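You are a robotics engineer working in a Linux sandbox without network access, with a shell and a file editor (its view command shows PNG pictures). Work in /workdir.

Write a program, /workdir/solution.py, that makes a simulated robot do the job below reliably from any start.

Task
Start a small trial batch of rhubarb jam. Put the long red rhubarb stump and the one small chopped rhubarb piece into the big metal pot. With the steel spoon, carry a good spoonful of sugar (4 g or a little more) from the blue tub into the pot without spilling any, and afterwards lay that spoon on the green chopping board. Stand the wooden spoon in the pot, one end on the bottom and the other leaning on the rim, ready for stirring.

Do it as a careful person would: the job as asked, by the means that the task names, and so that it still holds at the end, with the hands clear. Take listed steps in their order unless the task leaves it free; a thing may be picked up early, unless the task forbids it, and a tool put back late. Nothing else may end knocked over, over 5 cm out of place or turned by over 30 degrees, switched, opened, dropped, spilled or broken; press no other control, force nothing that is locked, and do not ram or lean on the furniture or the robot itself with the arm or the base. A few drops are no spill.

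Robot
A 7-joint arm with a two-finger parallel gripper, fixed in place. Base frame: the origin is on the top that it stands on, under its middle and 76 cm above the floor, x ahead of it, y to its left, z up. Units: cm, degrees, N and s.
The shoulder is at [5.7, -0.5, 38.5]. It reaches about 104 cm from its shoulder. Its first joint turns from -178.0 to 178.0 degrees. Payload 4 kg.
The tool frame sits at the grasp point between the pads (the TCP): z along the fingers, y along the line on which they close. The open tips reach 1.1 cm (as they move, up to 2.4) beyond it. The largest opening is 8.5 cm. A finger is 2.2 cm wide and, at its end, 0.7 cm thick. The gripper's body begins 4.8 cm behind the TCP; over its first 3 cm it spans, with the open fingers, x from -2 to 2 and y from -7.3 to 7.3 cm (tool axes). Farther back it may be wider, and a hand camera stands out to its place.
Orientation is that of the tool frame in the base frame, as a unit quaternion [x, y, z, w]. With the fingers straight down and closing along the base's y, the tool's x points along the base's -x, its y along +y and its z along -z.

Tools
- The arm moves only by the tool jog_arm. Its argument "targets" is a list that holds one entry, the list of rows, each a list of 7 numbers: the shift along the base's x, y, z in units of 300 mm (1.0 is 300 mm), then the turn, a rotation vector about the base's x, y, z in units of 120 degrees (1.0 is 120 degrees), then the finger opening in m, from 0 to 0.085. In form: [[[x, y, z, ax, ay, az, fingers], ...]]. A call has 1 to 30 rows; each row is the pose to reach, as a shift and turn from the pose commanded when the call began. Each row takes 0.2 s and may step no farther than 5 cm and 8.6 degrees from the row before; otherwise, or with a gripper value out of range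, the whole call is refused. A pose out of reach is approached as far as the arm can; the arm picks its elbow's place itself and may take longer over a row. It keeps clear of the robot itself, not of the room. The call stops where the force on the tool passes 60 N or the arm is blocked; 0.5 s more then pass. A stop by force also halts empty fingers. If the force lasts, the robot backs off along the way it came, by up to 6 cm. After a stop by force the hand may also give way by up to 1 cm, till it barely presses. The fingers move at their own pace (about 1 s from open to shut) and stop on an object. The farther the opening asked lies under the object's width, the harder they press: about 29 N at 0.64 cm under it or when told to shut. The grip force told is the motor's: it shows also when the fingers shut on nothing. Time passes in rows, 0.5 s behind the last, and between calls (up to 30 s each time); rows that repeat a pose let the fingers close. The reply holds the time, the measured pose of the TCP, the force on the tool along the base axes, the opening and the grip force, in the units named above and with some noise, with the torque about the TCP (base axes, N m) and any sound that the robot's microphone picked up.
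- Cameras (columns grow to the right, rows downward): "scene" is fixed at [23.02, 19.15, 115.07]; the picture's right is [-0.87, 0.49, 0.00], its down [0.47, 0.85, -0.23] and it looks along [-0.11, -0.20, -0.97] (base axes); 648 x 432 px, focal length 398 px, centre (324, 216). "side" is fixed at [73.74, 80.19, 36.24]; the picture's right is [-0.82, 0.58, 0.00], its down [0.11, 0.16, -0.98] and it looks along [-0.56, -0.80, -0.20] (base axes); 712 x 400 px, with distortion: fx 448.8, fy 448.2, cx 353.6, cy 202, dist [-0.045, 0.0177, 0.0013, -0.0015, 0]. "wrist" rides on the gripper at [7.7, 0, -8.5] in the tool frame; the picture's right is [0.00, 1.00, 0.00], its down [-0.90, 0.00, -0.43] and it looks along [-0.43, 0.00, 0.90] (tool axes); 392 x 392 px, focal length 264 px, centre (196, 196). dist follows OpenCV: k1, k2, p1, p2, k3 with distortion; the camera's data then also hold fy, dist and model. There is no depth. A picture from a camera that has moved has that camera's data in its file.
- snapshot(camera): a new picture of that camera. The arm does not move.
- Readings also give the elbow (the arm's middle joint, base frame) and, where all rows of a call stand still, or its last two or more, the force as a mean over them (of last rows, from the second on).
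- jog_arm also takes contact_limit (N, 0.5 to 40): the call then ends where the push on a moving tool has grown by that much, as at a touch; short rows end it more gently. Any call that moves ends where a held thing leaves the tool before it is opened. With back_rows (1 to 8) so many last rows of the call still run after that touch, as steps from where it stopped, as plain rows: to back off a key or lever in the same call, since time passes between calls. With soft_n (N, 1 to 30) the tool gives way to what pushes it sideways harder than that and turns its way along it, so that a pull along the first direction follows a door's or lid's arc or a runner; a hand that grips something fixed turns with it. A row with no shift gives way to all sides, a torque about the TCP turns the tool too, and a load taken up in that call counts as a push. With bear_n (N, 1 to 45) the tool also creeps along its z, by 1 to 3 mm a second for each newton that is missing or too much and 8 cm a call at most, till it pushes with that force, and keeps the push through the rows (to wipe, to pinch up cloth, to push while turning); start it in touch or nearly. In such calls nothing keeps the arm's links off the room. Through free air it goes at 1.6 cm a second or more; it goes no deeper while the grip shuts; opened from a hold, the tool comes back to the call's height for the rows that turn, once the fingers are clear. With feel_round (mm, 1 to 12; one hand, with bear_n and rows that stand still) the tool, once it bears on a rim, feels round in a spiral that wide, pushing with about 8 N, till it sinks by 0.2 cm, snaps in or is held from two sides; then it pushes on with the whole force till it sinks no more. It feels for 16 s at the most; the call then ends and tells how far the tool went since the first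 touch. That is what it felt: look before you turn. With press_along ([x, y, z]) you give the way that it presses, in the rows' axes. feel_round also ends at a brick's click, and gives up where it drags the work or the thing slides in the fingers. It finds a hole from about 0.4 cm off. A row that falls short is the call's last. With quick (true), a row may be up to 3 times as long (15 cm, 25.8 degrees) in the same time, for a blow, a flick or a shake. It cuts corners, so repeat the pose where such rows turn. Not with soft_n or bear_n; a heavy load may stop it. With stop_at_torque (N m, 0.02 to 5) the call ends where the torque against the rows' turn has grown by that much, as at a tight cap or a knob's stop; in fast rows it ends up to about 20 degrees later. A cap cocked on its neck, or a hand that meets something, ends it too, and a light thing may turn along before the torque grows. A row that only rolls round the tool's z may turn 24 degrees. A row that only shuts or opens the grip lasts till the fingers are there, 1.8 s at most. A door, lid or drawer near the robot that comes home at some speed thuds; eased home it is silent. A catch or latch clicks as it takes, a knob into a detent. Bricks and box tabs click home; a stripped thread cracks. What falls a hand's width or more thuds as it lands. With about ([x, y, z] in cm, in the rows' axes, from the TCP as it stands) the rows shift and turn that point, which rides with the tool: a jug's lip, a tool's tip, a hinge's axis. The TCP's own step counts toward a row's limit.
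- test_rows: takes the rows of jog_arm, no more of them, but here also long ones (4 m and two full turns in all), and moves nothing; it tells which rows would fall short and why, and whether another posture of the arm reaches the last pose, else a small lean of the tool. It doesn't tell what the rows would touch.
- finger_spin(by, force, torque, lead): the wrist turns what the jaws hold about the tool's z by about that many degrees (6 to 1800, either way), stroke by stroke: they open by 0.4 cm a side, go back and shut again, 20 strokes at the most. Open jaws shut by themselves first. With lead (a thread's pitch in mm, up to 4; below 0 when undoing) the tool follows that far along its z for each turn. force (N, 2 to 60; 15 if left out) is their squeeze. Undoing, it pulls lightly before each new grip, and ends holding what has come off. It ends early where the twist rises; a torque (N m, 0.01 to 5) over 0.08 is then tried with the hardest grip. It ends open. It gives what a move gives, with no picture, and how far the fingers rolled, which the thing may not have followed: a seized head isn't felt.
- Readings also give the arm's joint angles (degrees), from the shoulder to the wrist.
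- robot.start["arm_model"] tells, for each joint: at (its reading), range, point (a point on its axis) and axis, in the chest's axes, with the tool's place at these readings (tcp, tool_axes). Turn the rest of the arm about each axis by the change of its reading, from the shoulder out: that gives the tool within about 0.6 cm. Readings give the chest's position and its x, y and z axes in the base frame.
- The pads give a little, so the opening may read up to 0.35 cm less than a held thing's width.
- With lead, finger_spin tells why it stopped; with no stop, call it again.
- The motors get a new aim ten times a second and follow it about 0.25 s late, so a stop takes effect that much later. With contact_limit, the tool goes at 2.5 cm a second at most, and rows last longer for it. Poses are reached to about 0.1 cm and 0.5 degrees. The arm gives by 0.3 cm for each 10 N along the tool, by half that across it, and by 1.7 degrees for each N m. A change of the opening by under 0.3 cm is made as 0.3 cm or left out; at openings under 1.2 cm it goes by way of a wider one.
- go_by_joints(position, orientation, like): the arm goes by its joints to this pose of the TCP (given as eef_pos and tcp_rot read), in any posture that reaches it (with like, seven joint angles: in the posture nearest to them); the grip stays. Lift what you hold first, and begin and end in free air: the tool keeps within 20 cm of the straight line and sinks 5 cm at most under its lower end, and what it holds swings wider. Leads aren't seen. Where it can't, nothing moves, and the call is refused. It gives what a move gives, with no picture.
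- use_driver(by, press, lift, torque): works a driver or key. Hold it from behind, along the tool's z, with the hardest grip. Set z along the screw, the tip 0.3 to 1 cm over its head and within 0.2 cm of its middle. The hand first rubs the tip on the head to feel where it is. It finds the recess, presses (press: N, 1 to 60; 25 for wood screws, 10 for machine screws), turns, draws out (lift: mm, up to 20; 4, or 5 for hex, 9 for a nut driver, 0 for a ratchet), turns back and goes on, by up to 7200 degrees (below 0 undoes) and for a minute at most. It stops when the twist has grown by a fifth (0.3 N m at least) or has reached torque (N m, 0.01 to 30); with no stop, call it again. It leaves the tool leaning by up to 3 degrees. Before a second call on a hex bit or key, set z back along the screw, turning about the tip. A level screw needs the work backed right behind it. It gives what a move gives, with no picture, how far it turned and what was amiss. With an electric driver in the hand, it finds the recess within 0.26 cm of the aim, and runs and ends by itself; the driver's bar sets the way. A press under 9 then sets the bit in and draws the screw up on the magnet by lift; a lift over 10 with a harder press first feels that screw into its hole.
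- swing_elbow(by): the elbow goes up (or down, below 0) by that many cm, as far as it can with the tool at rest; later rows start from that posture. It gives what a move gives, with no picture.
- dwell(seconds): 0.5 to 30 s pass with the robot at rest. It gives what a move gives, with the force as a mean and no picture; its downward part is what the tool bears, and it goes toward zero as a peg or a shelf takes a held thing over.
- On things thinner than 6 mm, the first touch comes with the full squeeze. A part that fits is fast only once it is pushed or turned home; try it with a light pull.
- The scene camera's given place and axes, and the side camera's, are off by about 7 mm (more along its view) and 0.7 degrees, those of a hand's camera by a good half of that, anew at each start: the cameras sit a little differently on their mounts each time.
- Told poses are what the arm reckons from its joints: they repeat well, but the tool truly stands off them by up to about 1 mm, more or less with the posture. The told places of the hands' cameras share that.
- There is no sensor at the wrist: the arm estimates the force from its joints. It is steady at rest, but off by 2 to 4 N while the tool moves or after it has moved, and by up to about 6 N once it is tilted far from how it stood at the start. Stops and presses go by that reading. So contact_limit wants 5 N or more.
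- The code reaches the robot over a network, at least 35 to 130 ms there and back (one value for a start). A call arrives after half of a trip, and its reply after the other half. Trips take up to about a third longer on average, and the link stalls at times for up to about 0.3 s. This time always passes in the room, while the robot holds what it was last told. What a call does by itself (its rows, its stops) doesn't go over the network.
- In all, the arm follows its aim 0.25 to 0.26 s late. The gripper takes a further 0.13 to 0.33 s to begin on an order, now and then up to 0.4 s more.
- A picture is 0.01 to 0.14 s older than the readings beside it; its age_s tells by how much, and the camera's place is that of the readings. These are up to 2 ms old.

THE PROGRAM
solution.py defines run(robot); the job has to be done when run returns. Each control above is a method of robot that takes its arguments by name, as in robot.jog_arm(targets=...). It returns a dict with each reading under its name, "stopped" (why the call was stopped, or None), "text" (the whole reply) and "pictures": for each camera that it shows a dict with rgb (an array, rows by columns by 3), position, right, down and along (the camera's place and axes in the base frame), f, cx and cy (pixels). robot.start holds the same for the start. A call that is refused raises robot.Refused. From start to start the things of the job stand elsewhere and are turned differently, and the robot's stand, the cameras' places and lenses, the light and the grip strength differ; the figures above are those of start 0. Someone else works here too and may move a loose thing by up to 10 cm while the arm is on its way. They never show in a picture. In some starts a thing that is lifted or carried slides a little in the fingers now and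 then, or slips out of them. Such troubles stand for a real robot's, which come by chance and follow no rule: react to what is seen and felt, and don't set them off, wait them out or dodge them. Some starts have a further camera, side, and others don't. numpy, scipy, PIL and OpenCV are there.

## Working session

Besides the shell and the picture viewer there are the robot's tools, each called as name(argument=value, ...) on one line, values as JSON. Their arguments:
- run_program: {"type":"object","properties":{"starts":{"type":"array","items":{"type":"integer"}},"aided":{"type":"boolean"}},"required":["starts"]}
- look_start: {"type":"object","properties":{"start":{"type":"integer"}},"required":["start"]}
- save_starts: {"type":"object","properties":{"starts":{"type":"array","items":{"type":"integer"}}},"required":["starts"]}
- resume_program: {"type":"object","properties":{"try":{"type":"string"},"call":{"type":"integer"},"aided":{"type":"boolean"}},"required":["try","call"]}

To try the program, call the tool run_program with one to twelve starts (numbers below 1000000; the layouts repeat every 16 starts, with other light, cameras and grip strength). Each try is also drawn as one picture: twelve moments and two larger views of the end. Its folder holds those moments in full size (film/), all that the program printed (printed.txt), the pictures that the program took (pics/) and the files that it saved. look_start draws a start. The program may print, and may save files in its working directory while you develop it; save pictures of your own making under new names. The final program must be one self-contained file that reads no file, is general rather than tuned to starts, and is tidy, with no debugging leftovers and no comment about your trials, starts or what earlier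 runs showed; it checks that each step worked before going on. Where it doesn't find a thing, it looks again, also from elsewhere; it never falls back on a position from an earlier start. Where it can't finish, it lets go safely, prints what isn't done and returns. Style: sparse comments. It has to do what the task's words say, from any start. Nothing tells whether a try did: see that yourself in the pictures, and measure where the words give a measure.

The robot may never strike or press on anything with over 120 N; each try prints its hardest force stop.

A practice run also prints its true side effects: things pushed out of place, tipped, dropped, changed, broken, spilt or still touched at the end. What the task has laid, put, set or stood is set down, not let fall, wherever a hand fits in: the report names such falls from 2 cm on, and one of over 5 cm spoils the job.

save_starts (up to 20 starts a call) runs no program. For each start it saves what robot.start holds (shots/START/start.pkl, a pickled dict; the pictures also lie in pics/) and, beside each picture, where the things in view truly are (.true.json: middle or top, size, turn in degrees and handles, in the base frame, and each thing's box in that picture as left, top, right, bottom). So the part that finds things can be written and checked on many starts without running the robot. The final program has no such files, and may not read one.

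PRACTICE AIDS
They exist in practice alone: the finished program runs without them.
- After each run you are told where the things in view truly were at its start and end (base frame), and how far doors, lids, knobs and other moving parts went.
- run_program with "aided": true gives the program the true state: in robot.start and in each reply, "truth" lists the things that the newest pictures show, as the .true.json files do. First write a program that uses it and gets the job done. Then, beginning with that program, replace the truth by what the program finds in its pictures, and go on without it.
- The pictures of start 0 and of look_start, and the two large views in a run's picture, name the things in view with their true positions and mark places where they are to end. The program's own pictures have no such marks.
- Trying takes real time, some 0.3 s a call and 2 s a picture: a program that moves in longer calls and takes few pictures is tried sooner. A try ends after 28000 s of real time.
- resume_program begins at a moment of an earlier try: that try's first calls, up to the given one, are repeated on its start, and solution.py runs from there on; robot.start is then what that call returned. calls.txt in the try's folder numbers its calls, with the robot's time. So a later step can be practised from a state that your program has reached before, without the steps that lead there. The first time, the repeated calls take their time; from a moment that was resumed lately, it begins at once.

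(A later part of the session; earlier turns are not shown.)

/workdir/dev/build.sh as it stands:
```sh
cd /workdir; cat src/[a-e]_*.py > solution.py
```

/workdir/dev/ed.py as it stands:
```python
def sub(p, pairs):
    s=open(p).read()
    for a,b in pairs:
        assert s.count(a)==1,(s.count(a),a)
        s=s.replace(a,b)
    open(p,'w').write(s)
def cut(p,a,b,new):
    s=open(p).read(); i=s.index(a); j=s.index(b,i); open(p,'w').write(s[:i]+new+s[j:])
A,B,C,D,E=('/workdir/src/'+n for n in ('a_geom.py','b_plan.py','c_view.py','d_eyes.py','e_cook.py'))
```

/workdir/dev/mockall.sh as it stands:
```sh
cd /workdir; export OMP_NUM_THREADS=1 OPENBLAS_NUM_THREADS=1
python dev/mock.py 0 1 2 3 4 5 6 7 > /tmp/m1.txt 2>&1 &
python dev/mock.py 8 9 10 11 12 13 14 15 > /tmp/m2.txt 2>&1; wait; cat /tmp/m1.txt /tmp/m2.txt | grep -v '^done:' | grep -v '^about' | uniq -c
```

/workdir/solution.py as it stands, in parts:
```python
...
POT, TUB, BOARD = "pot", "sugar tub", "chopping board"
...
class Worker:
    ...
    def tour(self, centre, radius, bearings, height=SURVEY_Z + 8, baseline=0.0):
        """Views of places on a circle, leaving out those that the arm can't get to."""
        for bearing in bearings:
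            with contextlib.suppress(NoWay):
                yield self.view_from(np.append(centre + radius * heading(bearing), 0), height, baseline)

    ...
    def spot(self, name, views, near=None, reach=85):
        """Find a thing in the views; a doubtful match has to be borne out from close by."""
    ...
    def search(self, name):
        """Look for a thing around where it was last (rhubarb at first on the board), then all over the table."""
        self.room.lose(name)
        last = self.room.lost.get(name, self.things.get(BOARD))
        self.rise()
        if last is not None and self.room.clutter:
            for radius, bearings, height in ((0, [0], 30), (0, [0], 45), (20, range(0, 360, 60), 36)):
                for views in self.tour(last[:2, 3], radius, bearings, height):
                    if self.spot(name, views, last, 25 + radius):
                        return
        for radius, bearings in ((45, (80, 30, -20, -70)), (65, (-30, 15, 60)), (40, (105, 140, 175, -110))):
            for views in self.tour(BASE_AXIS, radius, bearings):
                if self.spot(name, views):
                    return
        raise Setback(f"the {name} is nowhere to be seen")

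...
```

```bash
cd /workdir; for s in 48 50 57 58; do echo == $s; sed -n '/DROPPED/,$p' runs/040_start$s/shadow.txt | grep -v "^ .*\(tub\|board\|spoon\)" | cut -c1-210 | head -60; done
```

```text
== 48
DROPPED rhubarb stump 118
   26/71  rhubarb stump   0.81 dx -0.19 dy -0.62 dz  1.20 yaw    1.1 [16.63 23.3 ]
DRAG rhubarb stump [-6.36  7.06] 9.5
setback: no clear way for the arm
DRAG rhubarb stump [-6.36  7.06] 9.5
   27/74  rhubarb stump   0.55 dx -0.20 dy -0.06 dz  1.20 yaw    5.2 [0.56 4.15]
   send {'contact_limit': 6} from [26.42 -6.52  4.78] to [26.63 -6.54  2.52] z axis [-0.41  0.29 -0.86] [0.2, 0.7, -1.3] stopped in row 8: the force on the tool changed by as much as was asked; the commanded po
   send {'bear_n': 8, 'press_along': [0, 0, -1]} from [26.63 -6.54  2.52] to [ 31.81 -10.39   0.83] z axis [-0.41  0.29 -0.87] [-4.1, 2.2, 7.3] None
  meant to [-0.62  2.15] 2.2
   28/83  rhubarb stump   0.59 dx  0.10 dy -0.19 dz  1.20 yaw    1.4 [7.1  3.78]
setback: no clear way for the arm
DRAG rhubarb stump [-6.19  6.55] 9.0
   29/86  rhubarb stump   0.51 dx -0.08 dy -0.04 dz  1.20 yaw    2.6 [0.22 1.22]
   send {'contact_limit': 6} from [26.72 -6.07  4.75] to [26.75 -6.08  2.57] z axis [-0.26  0.43 -0.86] [0.8, -0.3, -1.3] stopped in row 8: the force on the tool changed by as much as was asked; the commanded p
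   send {'bear_n': 8, 'press_along': [0, 0, -1]} from [26.75 -6.08  2.57] to [ 30.07 -11.78   0.83] z axis [-0.26  0.43 -0.87] [-2.9, 4.0, 7.0] None
  meant to [-2.47  0.5 ] 2.5
   30/95  rhubarb stump   0.71 dx -0.06 dy -0.57 dz  1.20 yaw    4.1 [7.51 0.43]
setback: no clear way for the arm
  offset [-0.09 -0.22 -0.61] cast [ 0.05 -0.12  0.  ]
   31/98  pot             0.71 dx  0.17 dy  0.22 dz  0.00 yaw    1.0 
DRAG rhubarb stump [-6.32  6.94] 9.4
   52/148 rhubarb stump   0.51 dx -0.31 dy  0.03 dz  1.20 yaw    7.0 [0.64 2.95]
   send {'contact_limit': 6} from [26.22 -6.07  4.89] to [26.24 -6.05  2.85] z axis [-0.53  0.4  -0.74] [0.4, 1.3, -1.0] stopped in row 8: the force on the tool changed by as much as was asked; the commanded po
   send {'bear_n': 8, 'press_along': [0, 0, -1]} from [26.24 -6.05  2.85] to [ 31.62 -10.11   0.92] z axis [-0.53  0.4  -0.75] [-3.4, 4.4, 7.0] None
  meant to [-0.32  2.37] 2.4
   53/158 rhubarb stump   0.48 NOT FOUND dx  0.15 dy -0.22 dz  1.30 yaw    1.6 
   54/161 rhubarb stump   0.67 dx  0.08 dy -0.52 dz  1.30 yaw    2.9 [7.1  3.12]
the rhubarb stump fell into the pot and can't be reached to be set down properly
   55/163 rhubarb piece   0.80 dx  0.15 dy  0.20 dz  0.00 yaw    0.0 [0.19 1.67]
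   56/165 rhubarb piece   0.77 dx  0.12 dy  0.19 dz  0.00 yaw   -0.1 [0.04 0.05]
   send {'contact_limit': 7} from [32.44 24.27  5.81] to [32.42 24.34  0.79] z axis [ 0. -0. -1.] [-0.6, 0.0, 0.2] None
   57/173 pot             0.45 dx  0.27 dy  0.29 dz  0.00 yaw    2.0 [0.62 0.  ]
DROPPED rhubarb piece 54
   58/178 rhubarb piece   0.17 NOT FOUND dx  0.24 dy  9.27 dz -0.50 yaw  -27.4 
   59/180 rhubarb piece   0.36 NOT FOUND dx  0.17 dy  0.32 dz  0.00 yaw    8.3 
   62/186v rhubarb piece   0.61 dx  0.22 dy  0.05 dz  0.00 yaw    0.7 [0.27 7.67]
DRAG rhubarb piece [5.78 7.65] 9.6
setback: no clear way for the arm
DRAG rhubarb piece [5.78 7.65] 9.6
   63/190 rhubarb piece   0.62 dx  0.31 dy -0.36 dz  0.00 yaw    0.4 [0.42 0.28]
   send {'contact_limit': 6} from [39.82 -6.02  4.95] to [39.82 -6.14  2.8 ] z axis [ 0.33  0.58 -0.74] [1.1, 0.6, -0.7] stopped in row 8: the force on the tool changed by as much as was asked; the commanded po
   send {'bear_n': 8, 'press_along': [0, 0, -1]} from [39.82 -6.14  2.8 ] to [38.39 -8.43  2.46] z axis [ 0.34  0.57 -0.75] [2.2, 3.1, 9.1] None
  meant to [4.01 4.73] 6.2
   64/199 rhubarb piece   0.86 dx  0.16 dy -0.24 dz  0.00 yaw   -0.6 [0.29 0.  ]
   65/201 rhubarb piece   0.79 dx  0.13 dy -0.33 dz  0.00 yaw    1.0 [0.1  1.58]
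   send {'contact_limit': 7} from [37.03 -9.91  5.61] to [37.74 -9.36  0.74] z axis [ 0.14  0.11 -0.98] [0.1, 0.2, -0.7] None
   66/209 pot             0.53 dx  0.34 dy  0.20 dz  0.00 yaw    2.0 [0.08 0.  ]
   send {'contact_limit': 6} from [ 30.81 -11.37   3.75] to [ 30.93 -11.28   0.87] z axis [-0.11  0.13 -0.99] [-0.4, -0.1, -1.3] None
   67/215 rhubarb piece   0.86 dx  0.21 dy -0.43 dz  0.00 yaw    0.1 [0.25 0.05]
== 50
DROPPED rhubarb stump 18
   26/70  rhubarb stump   0.78 dx  0.16 dy  0.05 dz  0.00 yaw   -0.9 [16.86 17.98]
DRAG rhubarb stump [ 7.17 -1.13] 7.3
   27/73  rhubarb stump   0.79 dx -0.01 dy -0.10 dz  0.00 yaw   -5.2 [0.22 4.33]
   send {'contact_limit': 6} from [ 41.14 -10.     4.62] to [ 41.19 -10.06   2.47] z axis [ 0.34 -0.03 -0.94] [0.4, -0.7, 0.7] stopped in row 8: the force on the tool changed by as much as was asked; the comman
   send {'bear_n': 8, 'press_along': [0, 0, -1]} from [ 41.19 -10.06   2.47] to [36.17 -9.74  1.33] z axis [ 0.34 -0.02 -0.94] [0.6, -0.7, -0.6] None
  meant to [ 2.02 -0.97] 2.2
   28/83  rhubarb stump   0.74 dx  0.00 dy  0.12 dz  0.00 yaw   -1.4 [4.22 3.78]
setback: no clear way for the arm
   29/87  rhubarb stump   0.82 dx -0.06 dy -0.04 dz  0.00 yaw   -3.6 [0.18 2.15]
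   30/89  rhubarb stump   0.70 dx -0.01 dy -0.10 dz  0.00 yaw   -7.7 [0.08 4.15]
   send {'contact_limit': 7} from [38.25 -9.91  5.09] to [39.16 -9.98  0.07] z axis [ 0.17 -0.02 -0.98] [0.7, -0.2, 0.9] None
   31/97  pot             0.54 dx  0.09 dy -0.16 dz  0.00 yaw   -1.0 [0.24 0.  ]
   send {'contact_limit': 6} from [29.93 -7.63  3.11] to [29.96 -7.72  0.22] z axis [-0.15  0.08 -0.98] [1.3, 0.8, 0.0] None
   32/102 rhubarb stump   0.71 dx -0.31 dy -0.09 dz  0.00 yaw   -4.8 [0.12 3.19]
   33/105 rhubarb piece   0.76 dx  0.10 dy  0.03 dz  0.00 yaw    0.4 [0.24 0.  ]
   34/107 rhubarb piece   0.75 dx  0.05 dy  0.07 dz  0.00 yaw   -0.2 [0.06 0.65]
   send {'contact_limit': 7} from [32.28 29.31  5.8 ] to [32.3  29.27  0.81] z axis [ 0. -0. -1.] [0.8, -1.9, 1.5] None
   35/115 pot             0.56 dx  0.10 dy -0.11 dz  0.00 yaw   -1.0 [0.05 0.  ]
DROPPED rhubarb piece 69
   36/121 rhubarb piece   0.87 dx  0.16 dy -0.16 dz  0.00 yaw   -4.6 [16.42  9.3 ]
DRAG rhubarb piece [3.26 9.19] 9.8
setback: no clear way for the arm
DRAG rhubarb piece [3.26 9.19] 9.8
setback: no clear way for the arm
DRAG rhubarb piece [3.26 9.19] 9.8
   37/123 rhubarb piece   0.88 dx  0.06 dy -0.36 dz  0.00 yaw   -2.4 [0.23 2.19]
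   send {'contact_limit': 6} from [36.27  1.18  4.96] to [36.36  1.13  2.8 ] z axis [ 0.09  0.67 -0.74] [-0.3, -0.7, 2.1] stopped in row 8: the force on the tool changed by as much as was asked; the commanded p
   send {'bear_n': 8, 'press_along': [0, 0, -1]} from [36.36  1.13  2.8 ] to [34.96 -8.45  0.96] z axis [ 0.09  0.66 -0.74] [2.1, 5.3, 8.9] None
  meant to [ 1.42 -0.86] 1.7
   38/132 rhubarb piece   0.78 dx  0.11 dy  0.04 dz  0.00 yaw   -1.2 [ 10.29 178.83]
setback: no clear way for the arm
  offset [ 0.05 -0.12 -0.35] cast [ 0.04 -0.08  0.  ]
   39/135 pot             0.73 dx  0.25 dy -0.17 dz  0.00 yaw    1.0 
DRAG rhubarb piece [3.12 9.29] 9.8
   60/182 rhubarb piece   0.54 dx -0.08 dy -0.47 dz  0.00 yaw   -7.1 [0.98 5.86]
   send {'contact_limit': 6} from [36.27  0.92  4.92] to [36.26  0.87  2.8 ] z axis [ 0.18  0.65 -0.74] [-0.1, -0.5, 0.5] stopped in row 8: the force on the tool changed by as much as was asked; the commanded p
   send {'bear_n': 8, 'press_along': [0, 0, -1]} from [36.26  0.87  2.8 ] to [35.41 -1.82  2.49] z axis [ 0.18  0.64 -0.75] [1.3, 3.0, 7.3] None
  meant to [2.12 5.48] 5.9
   61/191 rhubarb piece   0.87 dx  0.01 dy -0.19 dz  0.00 yaw   -0.3 [0.6 6.7]
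   62/193 rhubarb piece   0.83 dx  0.10 dy -0.31 dz  0.00 yaw   -0.3 [0.15 0.  ]
   send {'contact_limit': 7} from [34.95 -3.77  5.65] to [35.14 -2.89  0.65] z axis [ 0.06  0.16 -0.98] [0.2, 0.1, 1.3] None
   63/201 pot             0.57 dx  0.07 dy -0.04 dz  0.00 yaw    1.0 [0.23 0.  ]
   send {'contact_limit': 6} from [ 27.19 -11.58   3.85] to [ 27.21 -11.57   0.81] z axis [-0.15 -0.09 -0.98] [0.7, -0.4, 1.1] None
   64/207 rhubarb piece   0.77 dx -0.28 dy  0.05 dz  0.00 yaw   -0.5 [0.44 0.88]
== 57
DROPPED rhubarb stump 108
   26/73  rhubarb stump   0.75 dx  0.21 dy -0.65 dz  1.20 yaw    0.8 [16.96 35.13]
DRAG rhubarb stump [-5.53  5.16] 7.6
   27/76  rhubarb stump   0.67 dx -0.08 dy -1.07 dz  1.20 yaw    4.8 [0.51 3.99]
   send {'contact_limit': 6} from [26.48 -1.88  4.74] to [26.59 -1.88  1.48] z axis [-0.28  0.42 -0.86] [-1.0, -0.7, 1.0] None
   send {'bear_n': 8, 'press_along': [0, 0, -1]} from [26.59 -1.88  1.48] to [27.96 -4.18  0.86] z axis [-0.28  0.41 -0.87] [-3.1, 5.8, 6.6] None
  meant to [-4.    3.07] 5.0
   28/86  rhubarb stump   0.79 dx  0.07 dy -0.79 dz  1.30 yaw    2.3 [ 0.93 10.58]
   29/90  rhubarb stump   0.61 dx -0.01 dy -0.64 dz  1.30 yaw    2.7 [0.17 0.37]
   30/92  rhubarb stump   0.58 dx -0.03 dy -0.67 dz  1.30 yaw    3.3 [0.04 0.55]
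   send {'contact_limit': 7} from [29.17 -7.91  5.65] to [28.23 -8.12  0.68] z axis [-0.16 -0.06 -0.98] [-1.0, -1.0, -0.4] None
setback: the arm was stopped: stopped in row 3: the held thing left the tool; the commanded pose is now the measured one
setback: the rhubarb stump slipped out of the fingers
   31/101 rhubarb stump   0.80 dx -0.17 dy -0.66 dz  1.20 yaw    0.8 [19.   12.27]
   32/104 rhubarb stump   0.62 dx -0.02 dy -0.65 dz  1.20 yaw    1.4 [0.15 0.61]
   33/106 rhubarb stump   0.54 dx -0.12 dy -0.55 dz  1.20 yaw    3.2 [0.14 1.8 ]
   send {'contact_limit': 7} from [30.89 -6.97  5.6 ] to [30.8  -6.94  0.42] z axis [ 0. -0. -1.] [-0.7, 0.1, 0.4] None
   34/114 pot             0.52 dx -0.07 dy  0.08 dz  0.00 yaw    1.0 [0.1 0. ]
   send {'contact_limit': 6} from [ 34.45 -11.92   3.52] to [ 34.53 -11.89   0.61] z axis [-0.  0. -1.] [-0.4, -1.1, 0.0] None
   35/120 rhubarb stump   0.84 dx -0.10 dy -0.59 dz  1.30 yaw    2.6 [0.35 2.45]
   36/123 rhubarb piece   0.77 dx -0.03 dy -0.24 dz  0.00 yaw    0.0 [0.23 2.63]
   37/125 rhubarb piece   0.76 dx -0.01 dy -0.10 dz  0.00 yaw    0.1 [0.14 0.09]
   send {'contact_limit': 7} from [32.07 29.3   5.8 ] to [32.09 29.26  0.85] z axis [ 0.  0. -1.] [-1.9, -1.4, -1.2] None
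   38/133 pot             0.59 dx -0.14 dy -0.18 dz  0.00 yaw    1.0 [0.27 0.  ]
DROPPED rhubarb piece 305
   39/138 rhubarb piece   0.83 dx  0.11 dy -0.15 dz  0.00 yaw   -1.0 [16.48  0.74]
DRAG rhubarb piece [ 5.14 -7.69] 9.3
setback: no clear way for the arm
DRAG rhubarb piece [ 5.14 -7.69] 9.3
setback: no clear way for the arm
DRAG rhubarb piece [ 5.14 -7.69] 9.3
setback: no clear way for the arm
  offset [ 0.24  0.24 -0.58] cast [ 0.04 -0.11  0.  ]
   40/141 pot             0.78 dx -0.06 dy -0.14 dz  0.00 yaw    1.0 
DRAG rhubarb piece [ 5.14 -7.69] 9.3
the rhubarb piece fell into the pot and can't be reached to be set down properly
== 58
DROPPED rhubarb stump 311
   59/171 rhubarb stump   0.28 NOT FOUND dx -4.79 dy -44.65 dz -0.50 yaw -105.1 
   60/174 rhubarb stump   0.25 NOT FOUND dx -11.51 dy -32.84 dz -0.50 yaw  -17.7 
   61/176 rhubarb stump   0.23 NOT FOUND dx -20.09 dy -28.62 dz -0.50 yaw  152.8 
   62/178 rhubarb stump   0.16 NOT FOUND dx -21.57 dy -24.11 dz -0.50 yaw -113.0 
   63/180 rhubarb stump   0.29 NOT FOUND dx -18.44 dy -30.69 dz -0.50 yaw  156.3 
   66/186v rhubarb stump   0.11 NOT FOUND dx -18.44 dy -30.69 dz -0.50 yaw  156.3 
   67/189 rhubarb stump   0.30 NOT FOUND dx -5.64 dy -35.20 dz -0.50 yaw  155.7 
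   70/196v rhubarb stump   0.10 NOT FOUND dx -5.64 dy -35.20 dz -0.50 yaw  155.7 
   71/198 rhubarb stump   0.24 NOT FOUND dx -10.70 dy -73.14 dz -0.50 yaw  141.6 
   72/200 rhubarb stump   0.17 NOT FOUND dx 13.57 dy -48.00 dz -0.50 yaw  107.3 
   73/202 rhubarb stump   0.13 NOT FOUND dx 11.54 dy -23.84 dz -0.50 yaw   27.4 
   74/205 rhubarb stump   0.22 NOT FOUND dx 12.43 dy -48.77 dz -0.50 yaw  106.3 
   75/207 rhubarb stump   0.58 dx -0.70 dy -0.65 dz  0.00 yaw   -3.9 
DRAG rhubarb stump [ 2.6  -7.69] 8.1
   76/210 rhubarb stump   0.75 dx  0.00 dy -0.53 dz  0.00 yaw   -6.7 [0.71 2.82]
   send {'contact_limit': 6} from [ 35.34 -13.59   4.8 ] to [ 35.51 -13.49   2.51] z axis [ 0.06 -0.5  -0.86] [1.5, -2.3, 1.0] stopped in row 8: the force on the tool changed by as much as was asked; the comman
   send {'bear_n': 8, 'press_along': [0, 0, -1]} from [ 35.51 -13.49   2.51] to [34.77 -8.69  2.3 ] z axis [ 0.06 -0.49 -0.87] [1.5, -5.9, 8.6] None
  meant to [ 1.13 -3.15] 3.3
   77/219 rhubarb stump   0.76 dx -0.27 dy -0.23 dz  0.00 yaw   -2.1 [0.81 3.6 ]
   78/221 rhubarb stump   0.74 dx -0.26 dy -0.20 dz  0.00 yaw   -2.8 [0.02 0.65]
   send {'contact_limit': 7} from [35.09 -7.57  5.53] to [34.81 -7.57  0.5 ] z axis [ 0.01 -0.   -1.  ] [2.5, -0.4, -1.1] None
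   79/228 pot             0.49 dx  0.12 dy  0.02 dz  0.00 yaw    1.0 [0.34 0.  ]
   send {'contact_limit': 6} from [33.   -1.02  3.51] to [33.16 -1.1   0.6 ] z axis [ 0.  0. -1.] [2.0, -1.2, -0.6] None
   80/234 rhubarb stump   0.70 dx -0.38 dy -0.11 dz  0.00 yaw   -0.7 [0.33 5.72]
   81/237 rhubarb piece   0.75 dx  0.13 dy -0.12 dz  0.00 yaw    1.6 [0.61 0.33]
   82/239 rhubarb piece   0.77 dx  0.02 dy -0.04 dz  0.00 yaw    0.5 [0.13 1.05]
   send {'contact_limit': 7} from [32.23 34.32  5.8 ] to [32.14 34.22  0.83] z axis [ 0. -0. -1.] [0.5, -0.3, 0.3] None
   83/247 pot             0.39 dx -0.05 dy -0.20 dz  0.00 yaw    1.0 [0.27 0.  ]
DROPPED rhubarb piece 294
   84/252 rhubarb piece   0.66 dx  0.16 dy  0.29 dz  0.00 yaw    0.6 [16.44  7.89]
DRAG rhubarb piece [ 3.87 -8.8 ] 9.6
setback: no clear way for the arm
DRAG rhubarb piece [ 3.87 -8.8 ] 9.6
   85/255 rhubarb piece   0.73 dx  0.18 dy -0.53 dz  0.00 yaw    5.0 [ 0.82 94.36]
   86/257 rhubarb piece   0.74 dx  0.21 dy -0.53 dz  0.00 yaw    3.4 [0.03 1.58]
   send {'contact_limit': 6} from [ 36.72 -13.89   4.93] to [ 36.68 -13.74   2.82] z axis [ 0.1  -0.66 -0.74] [1.8, -2.5, 0.0] stopped in row 8: the force on the tool changed by as much as was asked; the comman
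   send {'bear_n': 8, 'press_along': [0, 0, -1]} from [ 36.68 -13.74   2.82] to [ 36.4  -11.17   2.48] z axis [ 0.1  -0.66 -0.74] [2.1, -6.6, 8.1] None
  meant to [ 3.15 -5.05] 6.0
   87/266 rhubarb piece   0.68 dx  0.19 dy -0.38 dz  0.00 yaw    3.4 [0.49 0.  ]
   88/268 rhubarb piece   0.81 dx  0.05 dy -0.22 dz  0.00 yaw    1.7 [0.21 1.76]
   send {'contact_limit': 7} from [36.25 -8.71  5.67] to [36.44 -9.73  0.63] z axis [ 0.03 -0.17 -0.99] [0.9, -1.2, -1.7] None
   89/276 pot             0.58 dx -0.09 dy  0.27 dz  0.00 yaw    1.0 [0.43 0.  ]
   send {'contact_limit': 6} from [28.61 -3.98  3.81] to [28.81 -3.89  0.79] z axis [-0.17 -0.07 -0.98] [1.4, -2.2, 0.0] None
   90/282 rhubarb piece   0.87 dx  0.23 dy -0.47 dz  0.00 yaw    0.1 [0.3  0.09]
```

```bash
cd /workdir && sed -n 1,45p runs/040_start58/shadow.txt | cut -c1-160; echo; sed -n '/DROPPED rhubarb piece/,$p' runs/040_start55/shadow.txt | grep -v "^ .*\(tub\|board\|spoon\)" | cut -c1-150 | head -40
```

```text
  offset [-0.14 -0.16 -0.29] cast [ 0.03 -0.1   0.  ]
    0/4   pot             0.52 dx  0.49 dy  0.22 dz  0.00 yaw    1.0 
    0/4   sugar tub       0.39 dx  0.67 dy -0.10 
    0/4   chopping board  0.55 dx -0.73 dy -0.07 dz  0.00 yaw    0.5 
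    0/4   wooden spoon    0.56 dx  0.17 dy  0.70 dz  0.00 yaw    0.5 
    0/4   steel spoon     0.67 dx  0.76 dy  0.17 dz  0.00 yaw    2.3 
   21/51  rhubarb stump   0.66 dx -0.44 dy -0.37 dz  0.00 yaw   -0.8 [11.43 11.72]
   22/53  rhubarb piece   0.70 dx -0.46 dy -0.27 dz  0.00 yaw    1.2 [  4.93 145.21]
   23/55  rhubarb stump   0.72 dx -0.45 dy -0.16 dz  0.00 yaw   -1.4 [0.21 0.55]
   24/57  rhubarb stump   0.69 dx -0.34 dy -0.09 dz  0.00 yaw   -1.3 [0.14 0.1 ]
   send {'contact_limit': 7} from [40.18 28.78  5.77] to [40.21 28.58  0.85] z axis [ 0.  0. -1.] [1.8, 0.0, -1.3] None
setback: no clear way for the arm
   25/66  rhubarb stump   0.46 NOT FOUND dx -2.76 dy  2.84 dz -25.20 yaw    8.4 
   28/74 v rhubarb stump   0.19 NOT FOUND dx -4.21 dy -0.08 dz -23.40 yaw   68.8 
   29/78  rhubarb stump   0.37 NOT FOUND dx -8.51 dy  0.96 dz -40.20 yaw  100.3 
   32/86 v rhubarb stump   0.19 NOT FOUND dx -4.34 dy  0.14 dz -23.30 yaw   78.7 
   33/90  rhubarb stump   0.33 NOT FOUND dx  9.25 dy -2.99 dz -31.20 yaw  155.5 
   36/98 v rhubarb stump   0.17 NOT FOUND dx -4.36 dy  0.02 dz -23.60 yaw   55.5 
   37/102 rhubarb stump   0.38 NOT FOUND dx -7.79 dy  0.06 dz -32.30 yaw  101.9 
   40/110v rhubarb stump   0.19 NOT FOUND dx -4.40 dy -0.07 dz -24.40 yaw  121.8 
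   41/114 rhubarb stump   0.43 NOT FOUND dx -12.28 dy  3.91 dz -37.80 yaw -173.8 
   44/122v rhubarb stump   0.19 NOT FOUND dx -4.43 dy -0.04 dz -24.40 yaw  166.2 
   45/125 rhubarb stump   0.48 NOT FOUND dx  6.43 dy -1.57 dz -31.40 yaw   -7.5 
   48/133v rhubarb stump   0.22 NOT FOUND dx -4.34 dy -0.04 dz -23.60 yaw   12.5 
   49/137 rhubarb stump   0.47 NOT FOUND dx -3.52 dy  3.48 dz -32.20 yaw    8.4 
   52/145v rhubarb stump   0.21 NOT FOUND dx  0.67 dy -3.04 dz -24.30 yaw -175.4 
   53/149 rhubarb stump   0.38 NOT FOUND dx -3.85 dy  3.36 dz -32.20 yaw    3.7 
   56/157v rhubarb stump   0.21 NOT FOUND dx -4.54 dy -0.05 dz -24.40 yaw  -17.7 
   57/161 rhubarb stump   0.55 dx -3.05 dy  6.04 dz -60.30 yaw -175.0 
   58/164 pot             0.55 dx  0.00 dy  0.33 dz  0.00 yaw    1.0 [0.51 0.  ]
DROPPED rhubarb stump 311
   59/171 rhubarb stump   0.28 NOT FOUND dx -4.79 dy -44.65 dz -0.50 yaw -105.1 
   60/174 rhubarb stump   0.25 NOT FOUND dx -11.51 dy -32.84 dz -0.50 yaw  -17.7 
   61/176 rhubarb stump   0.23 NOT FOUND dx -20.09 dy -28.62 dz -0.50 yaw  152.8 
   62/178 rhubarb stump   0.16 NOT FOUND dx -21.57 dy -24.11 dz -0.50 yaw -113.0 
   63/180 rhubarb stump   0.29 NOT FOUND dx -18.44 dy -30.69 dz -0.50 yaw  156.3 
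   66/186v rhubarb stump   0.11 NOT FOUND dx -18.44 dy -30.69 dz -0.50 yaw  156.3 
   67/189 rhubarb stump   0.30 NOT FOUND dx -5.64 dy -35.20 dz -0.50 yaw  155.7 
   70/196v rhubarb stump   0.10 NOT FOUND dx -5.64 dy -35.20 dz -0.50 yaw  155.7 
   71/198 rhubarb stump   0.24 NOT FOUND dx -10.70 dy -73.14 dz -0.50 yaw  141.6 
   72/200 rhubarb stump   0.17 NOT FOUND dx 13.57 dy -48.00 dz -0.50 yaw  107.3 
   73/202 rhubarb stump   0.13 NOT FOUND dx 11.54 dy -23.84 dz -0.50 yaw   27.4 
   74/205 rhubarb stump   0.22 NOT FOUND dx 12.43 dy -48.77 dz -0.50 yaw  106.3 
   75/207 rhubarb stump   0.58 dx -0.70 dy -0.65 dz  0.00 yaw   -3.9 
DRAG rhubarb stump [ 2.6  -7.69] 8.1

DROPPED rhubarb piece 323
  157/489 rhubarb piece   0.12 NOT FOUND dx 40.80 dy 15.60 dz -0.50 yaw   -1.0 
  158/491 rhubarb piece   0.27 NOT FOUND dx 56.50 dy 31.02 dz -0.50 yaw   28.3 
  159/493 rhubarb piece   0.28 NOT FOUND dx 28.85 dy 13.46 dz -0.50 yaw   31.0 
  160/495 rhubarb piece   0.22 NOT FOUND dx 27.46 dy  7.21 dz -0.50 yaw    8.6 
  161/497 rhubarb piece   0.23 NOT FOUND dx 51.95 dy 47.81 dz -0.50 yaw  -32.7 
  162/499 rhubarb piece   0.22 NOT FOUND dx 39.60 dy 17.00 dz -0.50 yaw   29.4 
  163/501 rhubarb piece   0.25 NOT FOUND dx 48.13 dy 54.73 dz -0.50 yaw  -20.4 
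  164/503 rhubarb piece   0.26 NOT FOUND dx 50.57 dy 24.54 dz -0.50 yaw  -38.4 
  165/505 rhubarb piece   0.22 NOT FOUND dx  1.90 dy 29.93 dz -0.50 yaw   12.0 
  166/508 rhubarb piece   0.39 NOT FOUND dx 28.57 dy 13.99 dz -0.50 yaw   31.0 
  169/515v rhubarb piece   0.21 NOT FOUND dx 28.52 dy 13.90 dz -0.50 yaw   31.0 
  170/518 rhubarb piece   0.37 NOT FOUND dx 46.26 dy 61.90 dz -0.50 yaw  -36.0 
  173/526v rhubarb piece   0.26 NOT FOUND dx 46.23 dy 61.96 dz -0.50 yaw   26.6 
  174/530 rhubarb piece   0.28 NOT FOUND dx -9.04 dy -8.58 dz -0.50 yaw   32.1 
  175/532 rhubarb piece   0.33 NOT FOUND dx -4.05 dy -6.92 dz -0.50 yaw    2.6 
  178/539v rhubarb piece   0.21 NOT FOUND dx -3.99 dy -7.07 dz -0.50 yaw    2.6 
  179/541 rhubarb piece   0.27 NOT FOUND dx -6.14 dy -9.51 dz -0.50 yaw  -30.6 
  180/543 rhubarb piece   0.24 NOT FOUND dx 55.47 dy 23.85 dz -0.50 yaw  -22.2 
  181/545 rhubarb piece   0.31 NOT FOUND dx 41.40 dy 17.11 dz -0.50 yaw   28.0 
  184/551v rhubarb piece   0.14 NOT FOUND dx 41.57 dy 17.02 dz -0.50 yaw   26.2 
  185/553 rhubarb piece   0.33 NOT FOUND dx 46.63 dy 62.63 dz -0.50 yaw   22.7 
  188/561v rhubarb piece   0.24 NOT FOUND dx 46.54 dy 62.07 dz -0.50 yaw   23.3 
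  189/567 rhubarb piece   0.32 NOT FOUND dx 47.73 dy 61.85 dz -0.50 yaw   44.1 
  192/577v rhubarb piece   0.23 NOT FOUND dx 46.53 dy 61.98 dz -0.50 yaw   24.8 
  193/582 rhubarb piece   0.27 NOT FOUND dx 30.21 dy 56.70 dz -0.50 yaw  -12.1 
  194/585 rhubarb piece   0.25 NOT FOUND dx -17.29 dy 20.10 dz -0.50 yaw    6.0 
setback: the rhubarb piece is nowhere to be seen
  195/593 rhubarb piece   0.25 NOT FOUND dx 27.72 dy 15.81 dz -0.50 yaw   36.9 
  196/595 rhubarb piece   0.25 NOT FOUND dx 28.76 dy 13.43 dz -0.50 yaw   28.6 
  197/597 rhubarb piece   0.23 NOT FOUND dx 28.90 dy  8.11 dz -0.50 yaw  -22.7 
  198/599 rhubarb piece   0.25 NOT FOUND dx 52.00 dy 47.81 dz -0.50 yaw  -22.9 
  199/601 rhubarb piece   0.23 NOT FOUND dx 40.32 dy 17.46 dz -0.50 yaw   31.3 
  200/603 rhubarb piece   0.27 NOT FOUND dx 47.67 dy 58.59 dz -0.50 yaw   44.3 
  201/605 rhubarb piece   0.27 NOT FOUND dx 49.96 dy 24.07 dz -0.50 yaw   34.8 
  202/607 rhubarb piece   0.21 NOT FOUND dx 18.23 dy  2.94 dz -0.50 yaw   40.8 
  203/610 rhubarb piece   0.37 NOT FOUND dx 28.35 dy 14.19 dz -0.50 yaw   30.6 
  206/617v rhubarb piece   0.20 NOT FOUND dx 28.49 dy 13.96 dz -0.50 yaw   30.6 
  207/620 rhubarb piece   0.35 NOT FOUND dx 45.72 dy 61.11 dz -0.50 yaw   26.2 
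  210/628v rhubarb piece   0.24 NOT FOUND dx 46.39 dy 61.85 dz -0.50 yaw   30.2 
```

```bash
cd /workdir && cat > /tmp/e.py <<'EOF'
exec(open('/workdir/dev/ed.py').read())
sub(E,[('''        """Look for a thing around where it was last (rhubarb at first on the board), then all over the table."""''',
'''        """Look for a thing where it was last (rhubarb at first on the board), in the pot, then all over the table."""'''),
('''            for radius, bearings, height in ((0, [0], 30), (0, [0], 45), (20, range(0, 360, 60), 36)):
                for views in self.tour(last[:2, 3], radius, bearings, height):
                    if self.spot(name, views, last, 25 + radius):
                        return
''','''            pot = self.things.get(POT, last)
            for about, radius, bearings, height in ((last, 0, [0], 30), (last, 0, [0], 45), (pot, 0, [0], 30),
                                                    (last, 20, range(0, 360, 60), 36), (pot, 5, (0, 120, 240), 26)):
                for views in self.tour(about[:2, 3], radius, bearings, height):
                    if self.spot(name, views, about, 25 + radius):
                        return
''')])
EOF
python3 /tmp/e.py; sh dev/mockall.sh 2>&1 | grep -v "== start" | cut -c1-100; sh dev/build.sh; awk 'length>120' solution.py; python3 -m pyflakes solution.py 2>&1 | head; wc solution.py
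```

```text
      1 calls 127 sim s 344 cpu 8.6 worst clearance (1.1, 121) slack (15, 0, [-29.0, 23.0, -67.0, 68
      1 calls 125 sim s 326 cpu 7.7 worst clearance (1.1, 119) slack (9, 96, [-80.0, 19.0, -40.0, 14
      1 calls 129 sim s 344 cpu 7.4 worst clearance (1.5, 54) slack (10, 123, [-64.0, 47.0, -63.0, 8
      1 calls 127 sim s 348 cpu 7.3 worst clearance (1.5, 53) slack (10, 121, [-64.0, 47.0, -63.0, 8
      1 calls 106 sim s 302 cpu 5.5 worst clearance (1.5, 92) slack (14, 25, [26.0, -23.0, 4.0, 86.0
      1 calls 127 sim s 339 cpu 7.0 worst clearance (1.5, 53) slack (10, 121, [-64.0, 47.0, -63.0, 8
      1 calls 128 sim s 354 cpu 6.9 worst clearance (1.5, 55) slack (7, 0, [113.0, -32.0, 70.0, 68.0
      1 calls 128 sim s 335 cpu 8.6 worst clearance (1.5, 53) slack (10, 122, [-64.0, 47.0, -63.0, 8
      1 calls 127 sim s 339 cpu 7.7 worst clearance (1.5, 53) slack (10, 121, [-64.0, 47.0, -63.0, 8
      1 calls 126 sim s 340 cpu 7.8 worst clearance (1.5, 53) slack (10, 120, [-64.0, 47.0, -63.0, 8
      1 calls 125 sim s 332 cpu 7.3 worst clearance (1.1, 119) slack (9, 91, [-54.0, 18.0, 9.0, 143.
      1 calls 129 sim s 341 cpu 9.7 worst clearance (1.5, 53) slack (10, 123, [-64.0, 47.0, -63.0, 8
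      1 calls 110 sim s 297 cpu 4.6 worst clearance (1.1, 104) slack (9, 81, [-80.0, 19.0, -40.0, 14
      1 calls 126 sim s 330 cpu 7.1 worst clearance (1.1, 120) slack (9, 97, [-80.0, 19.0, -40.0, 14
      1 calls 126 sim s 341 cpu 6.9 worst clearance (1.5, 53) slack (10, 120, [-64.0, 47.0, -63.0, 8
      1 calls 129 sim s 349 cpu 7.5 worst clearance (1.1, 123) slack (14, 25, [26.0, -23.0, 4.0, 86.
python3.13: No module named pyflakes
 1557  9472 78150 solution.py
```

```bash
cd /workdir && rm -rf src_v5 && cp -r src src_v5 && md5sum solution.py
```

```text
7be513c7b6d41b4e05b8dfdcfc14436f  solution.py
```

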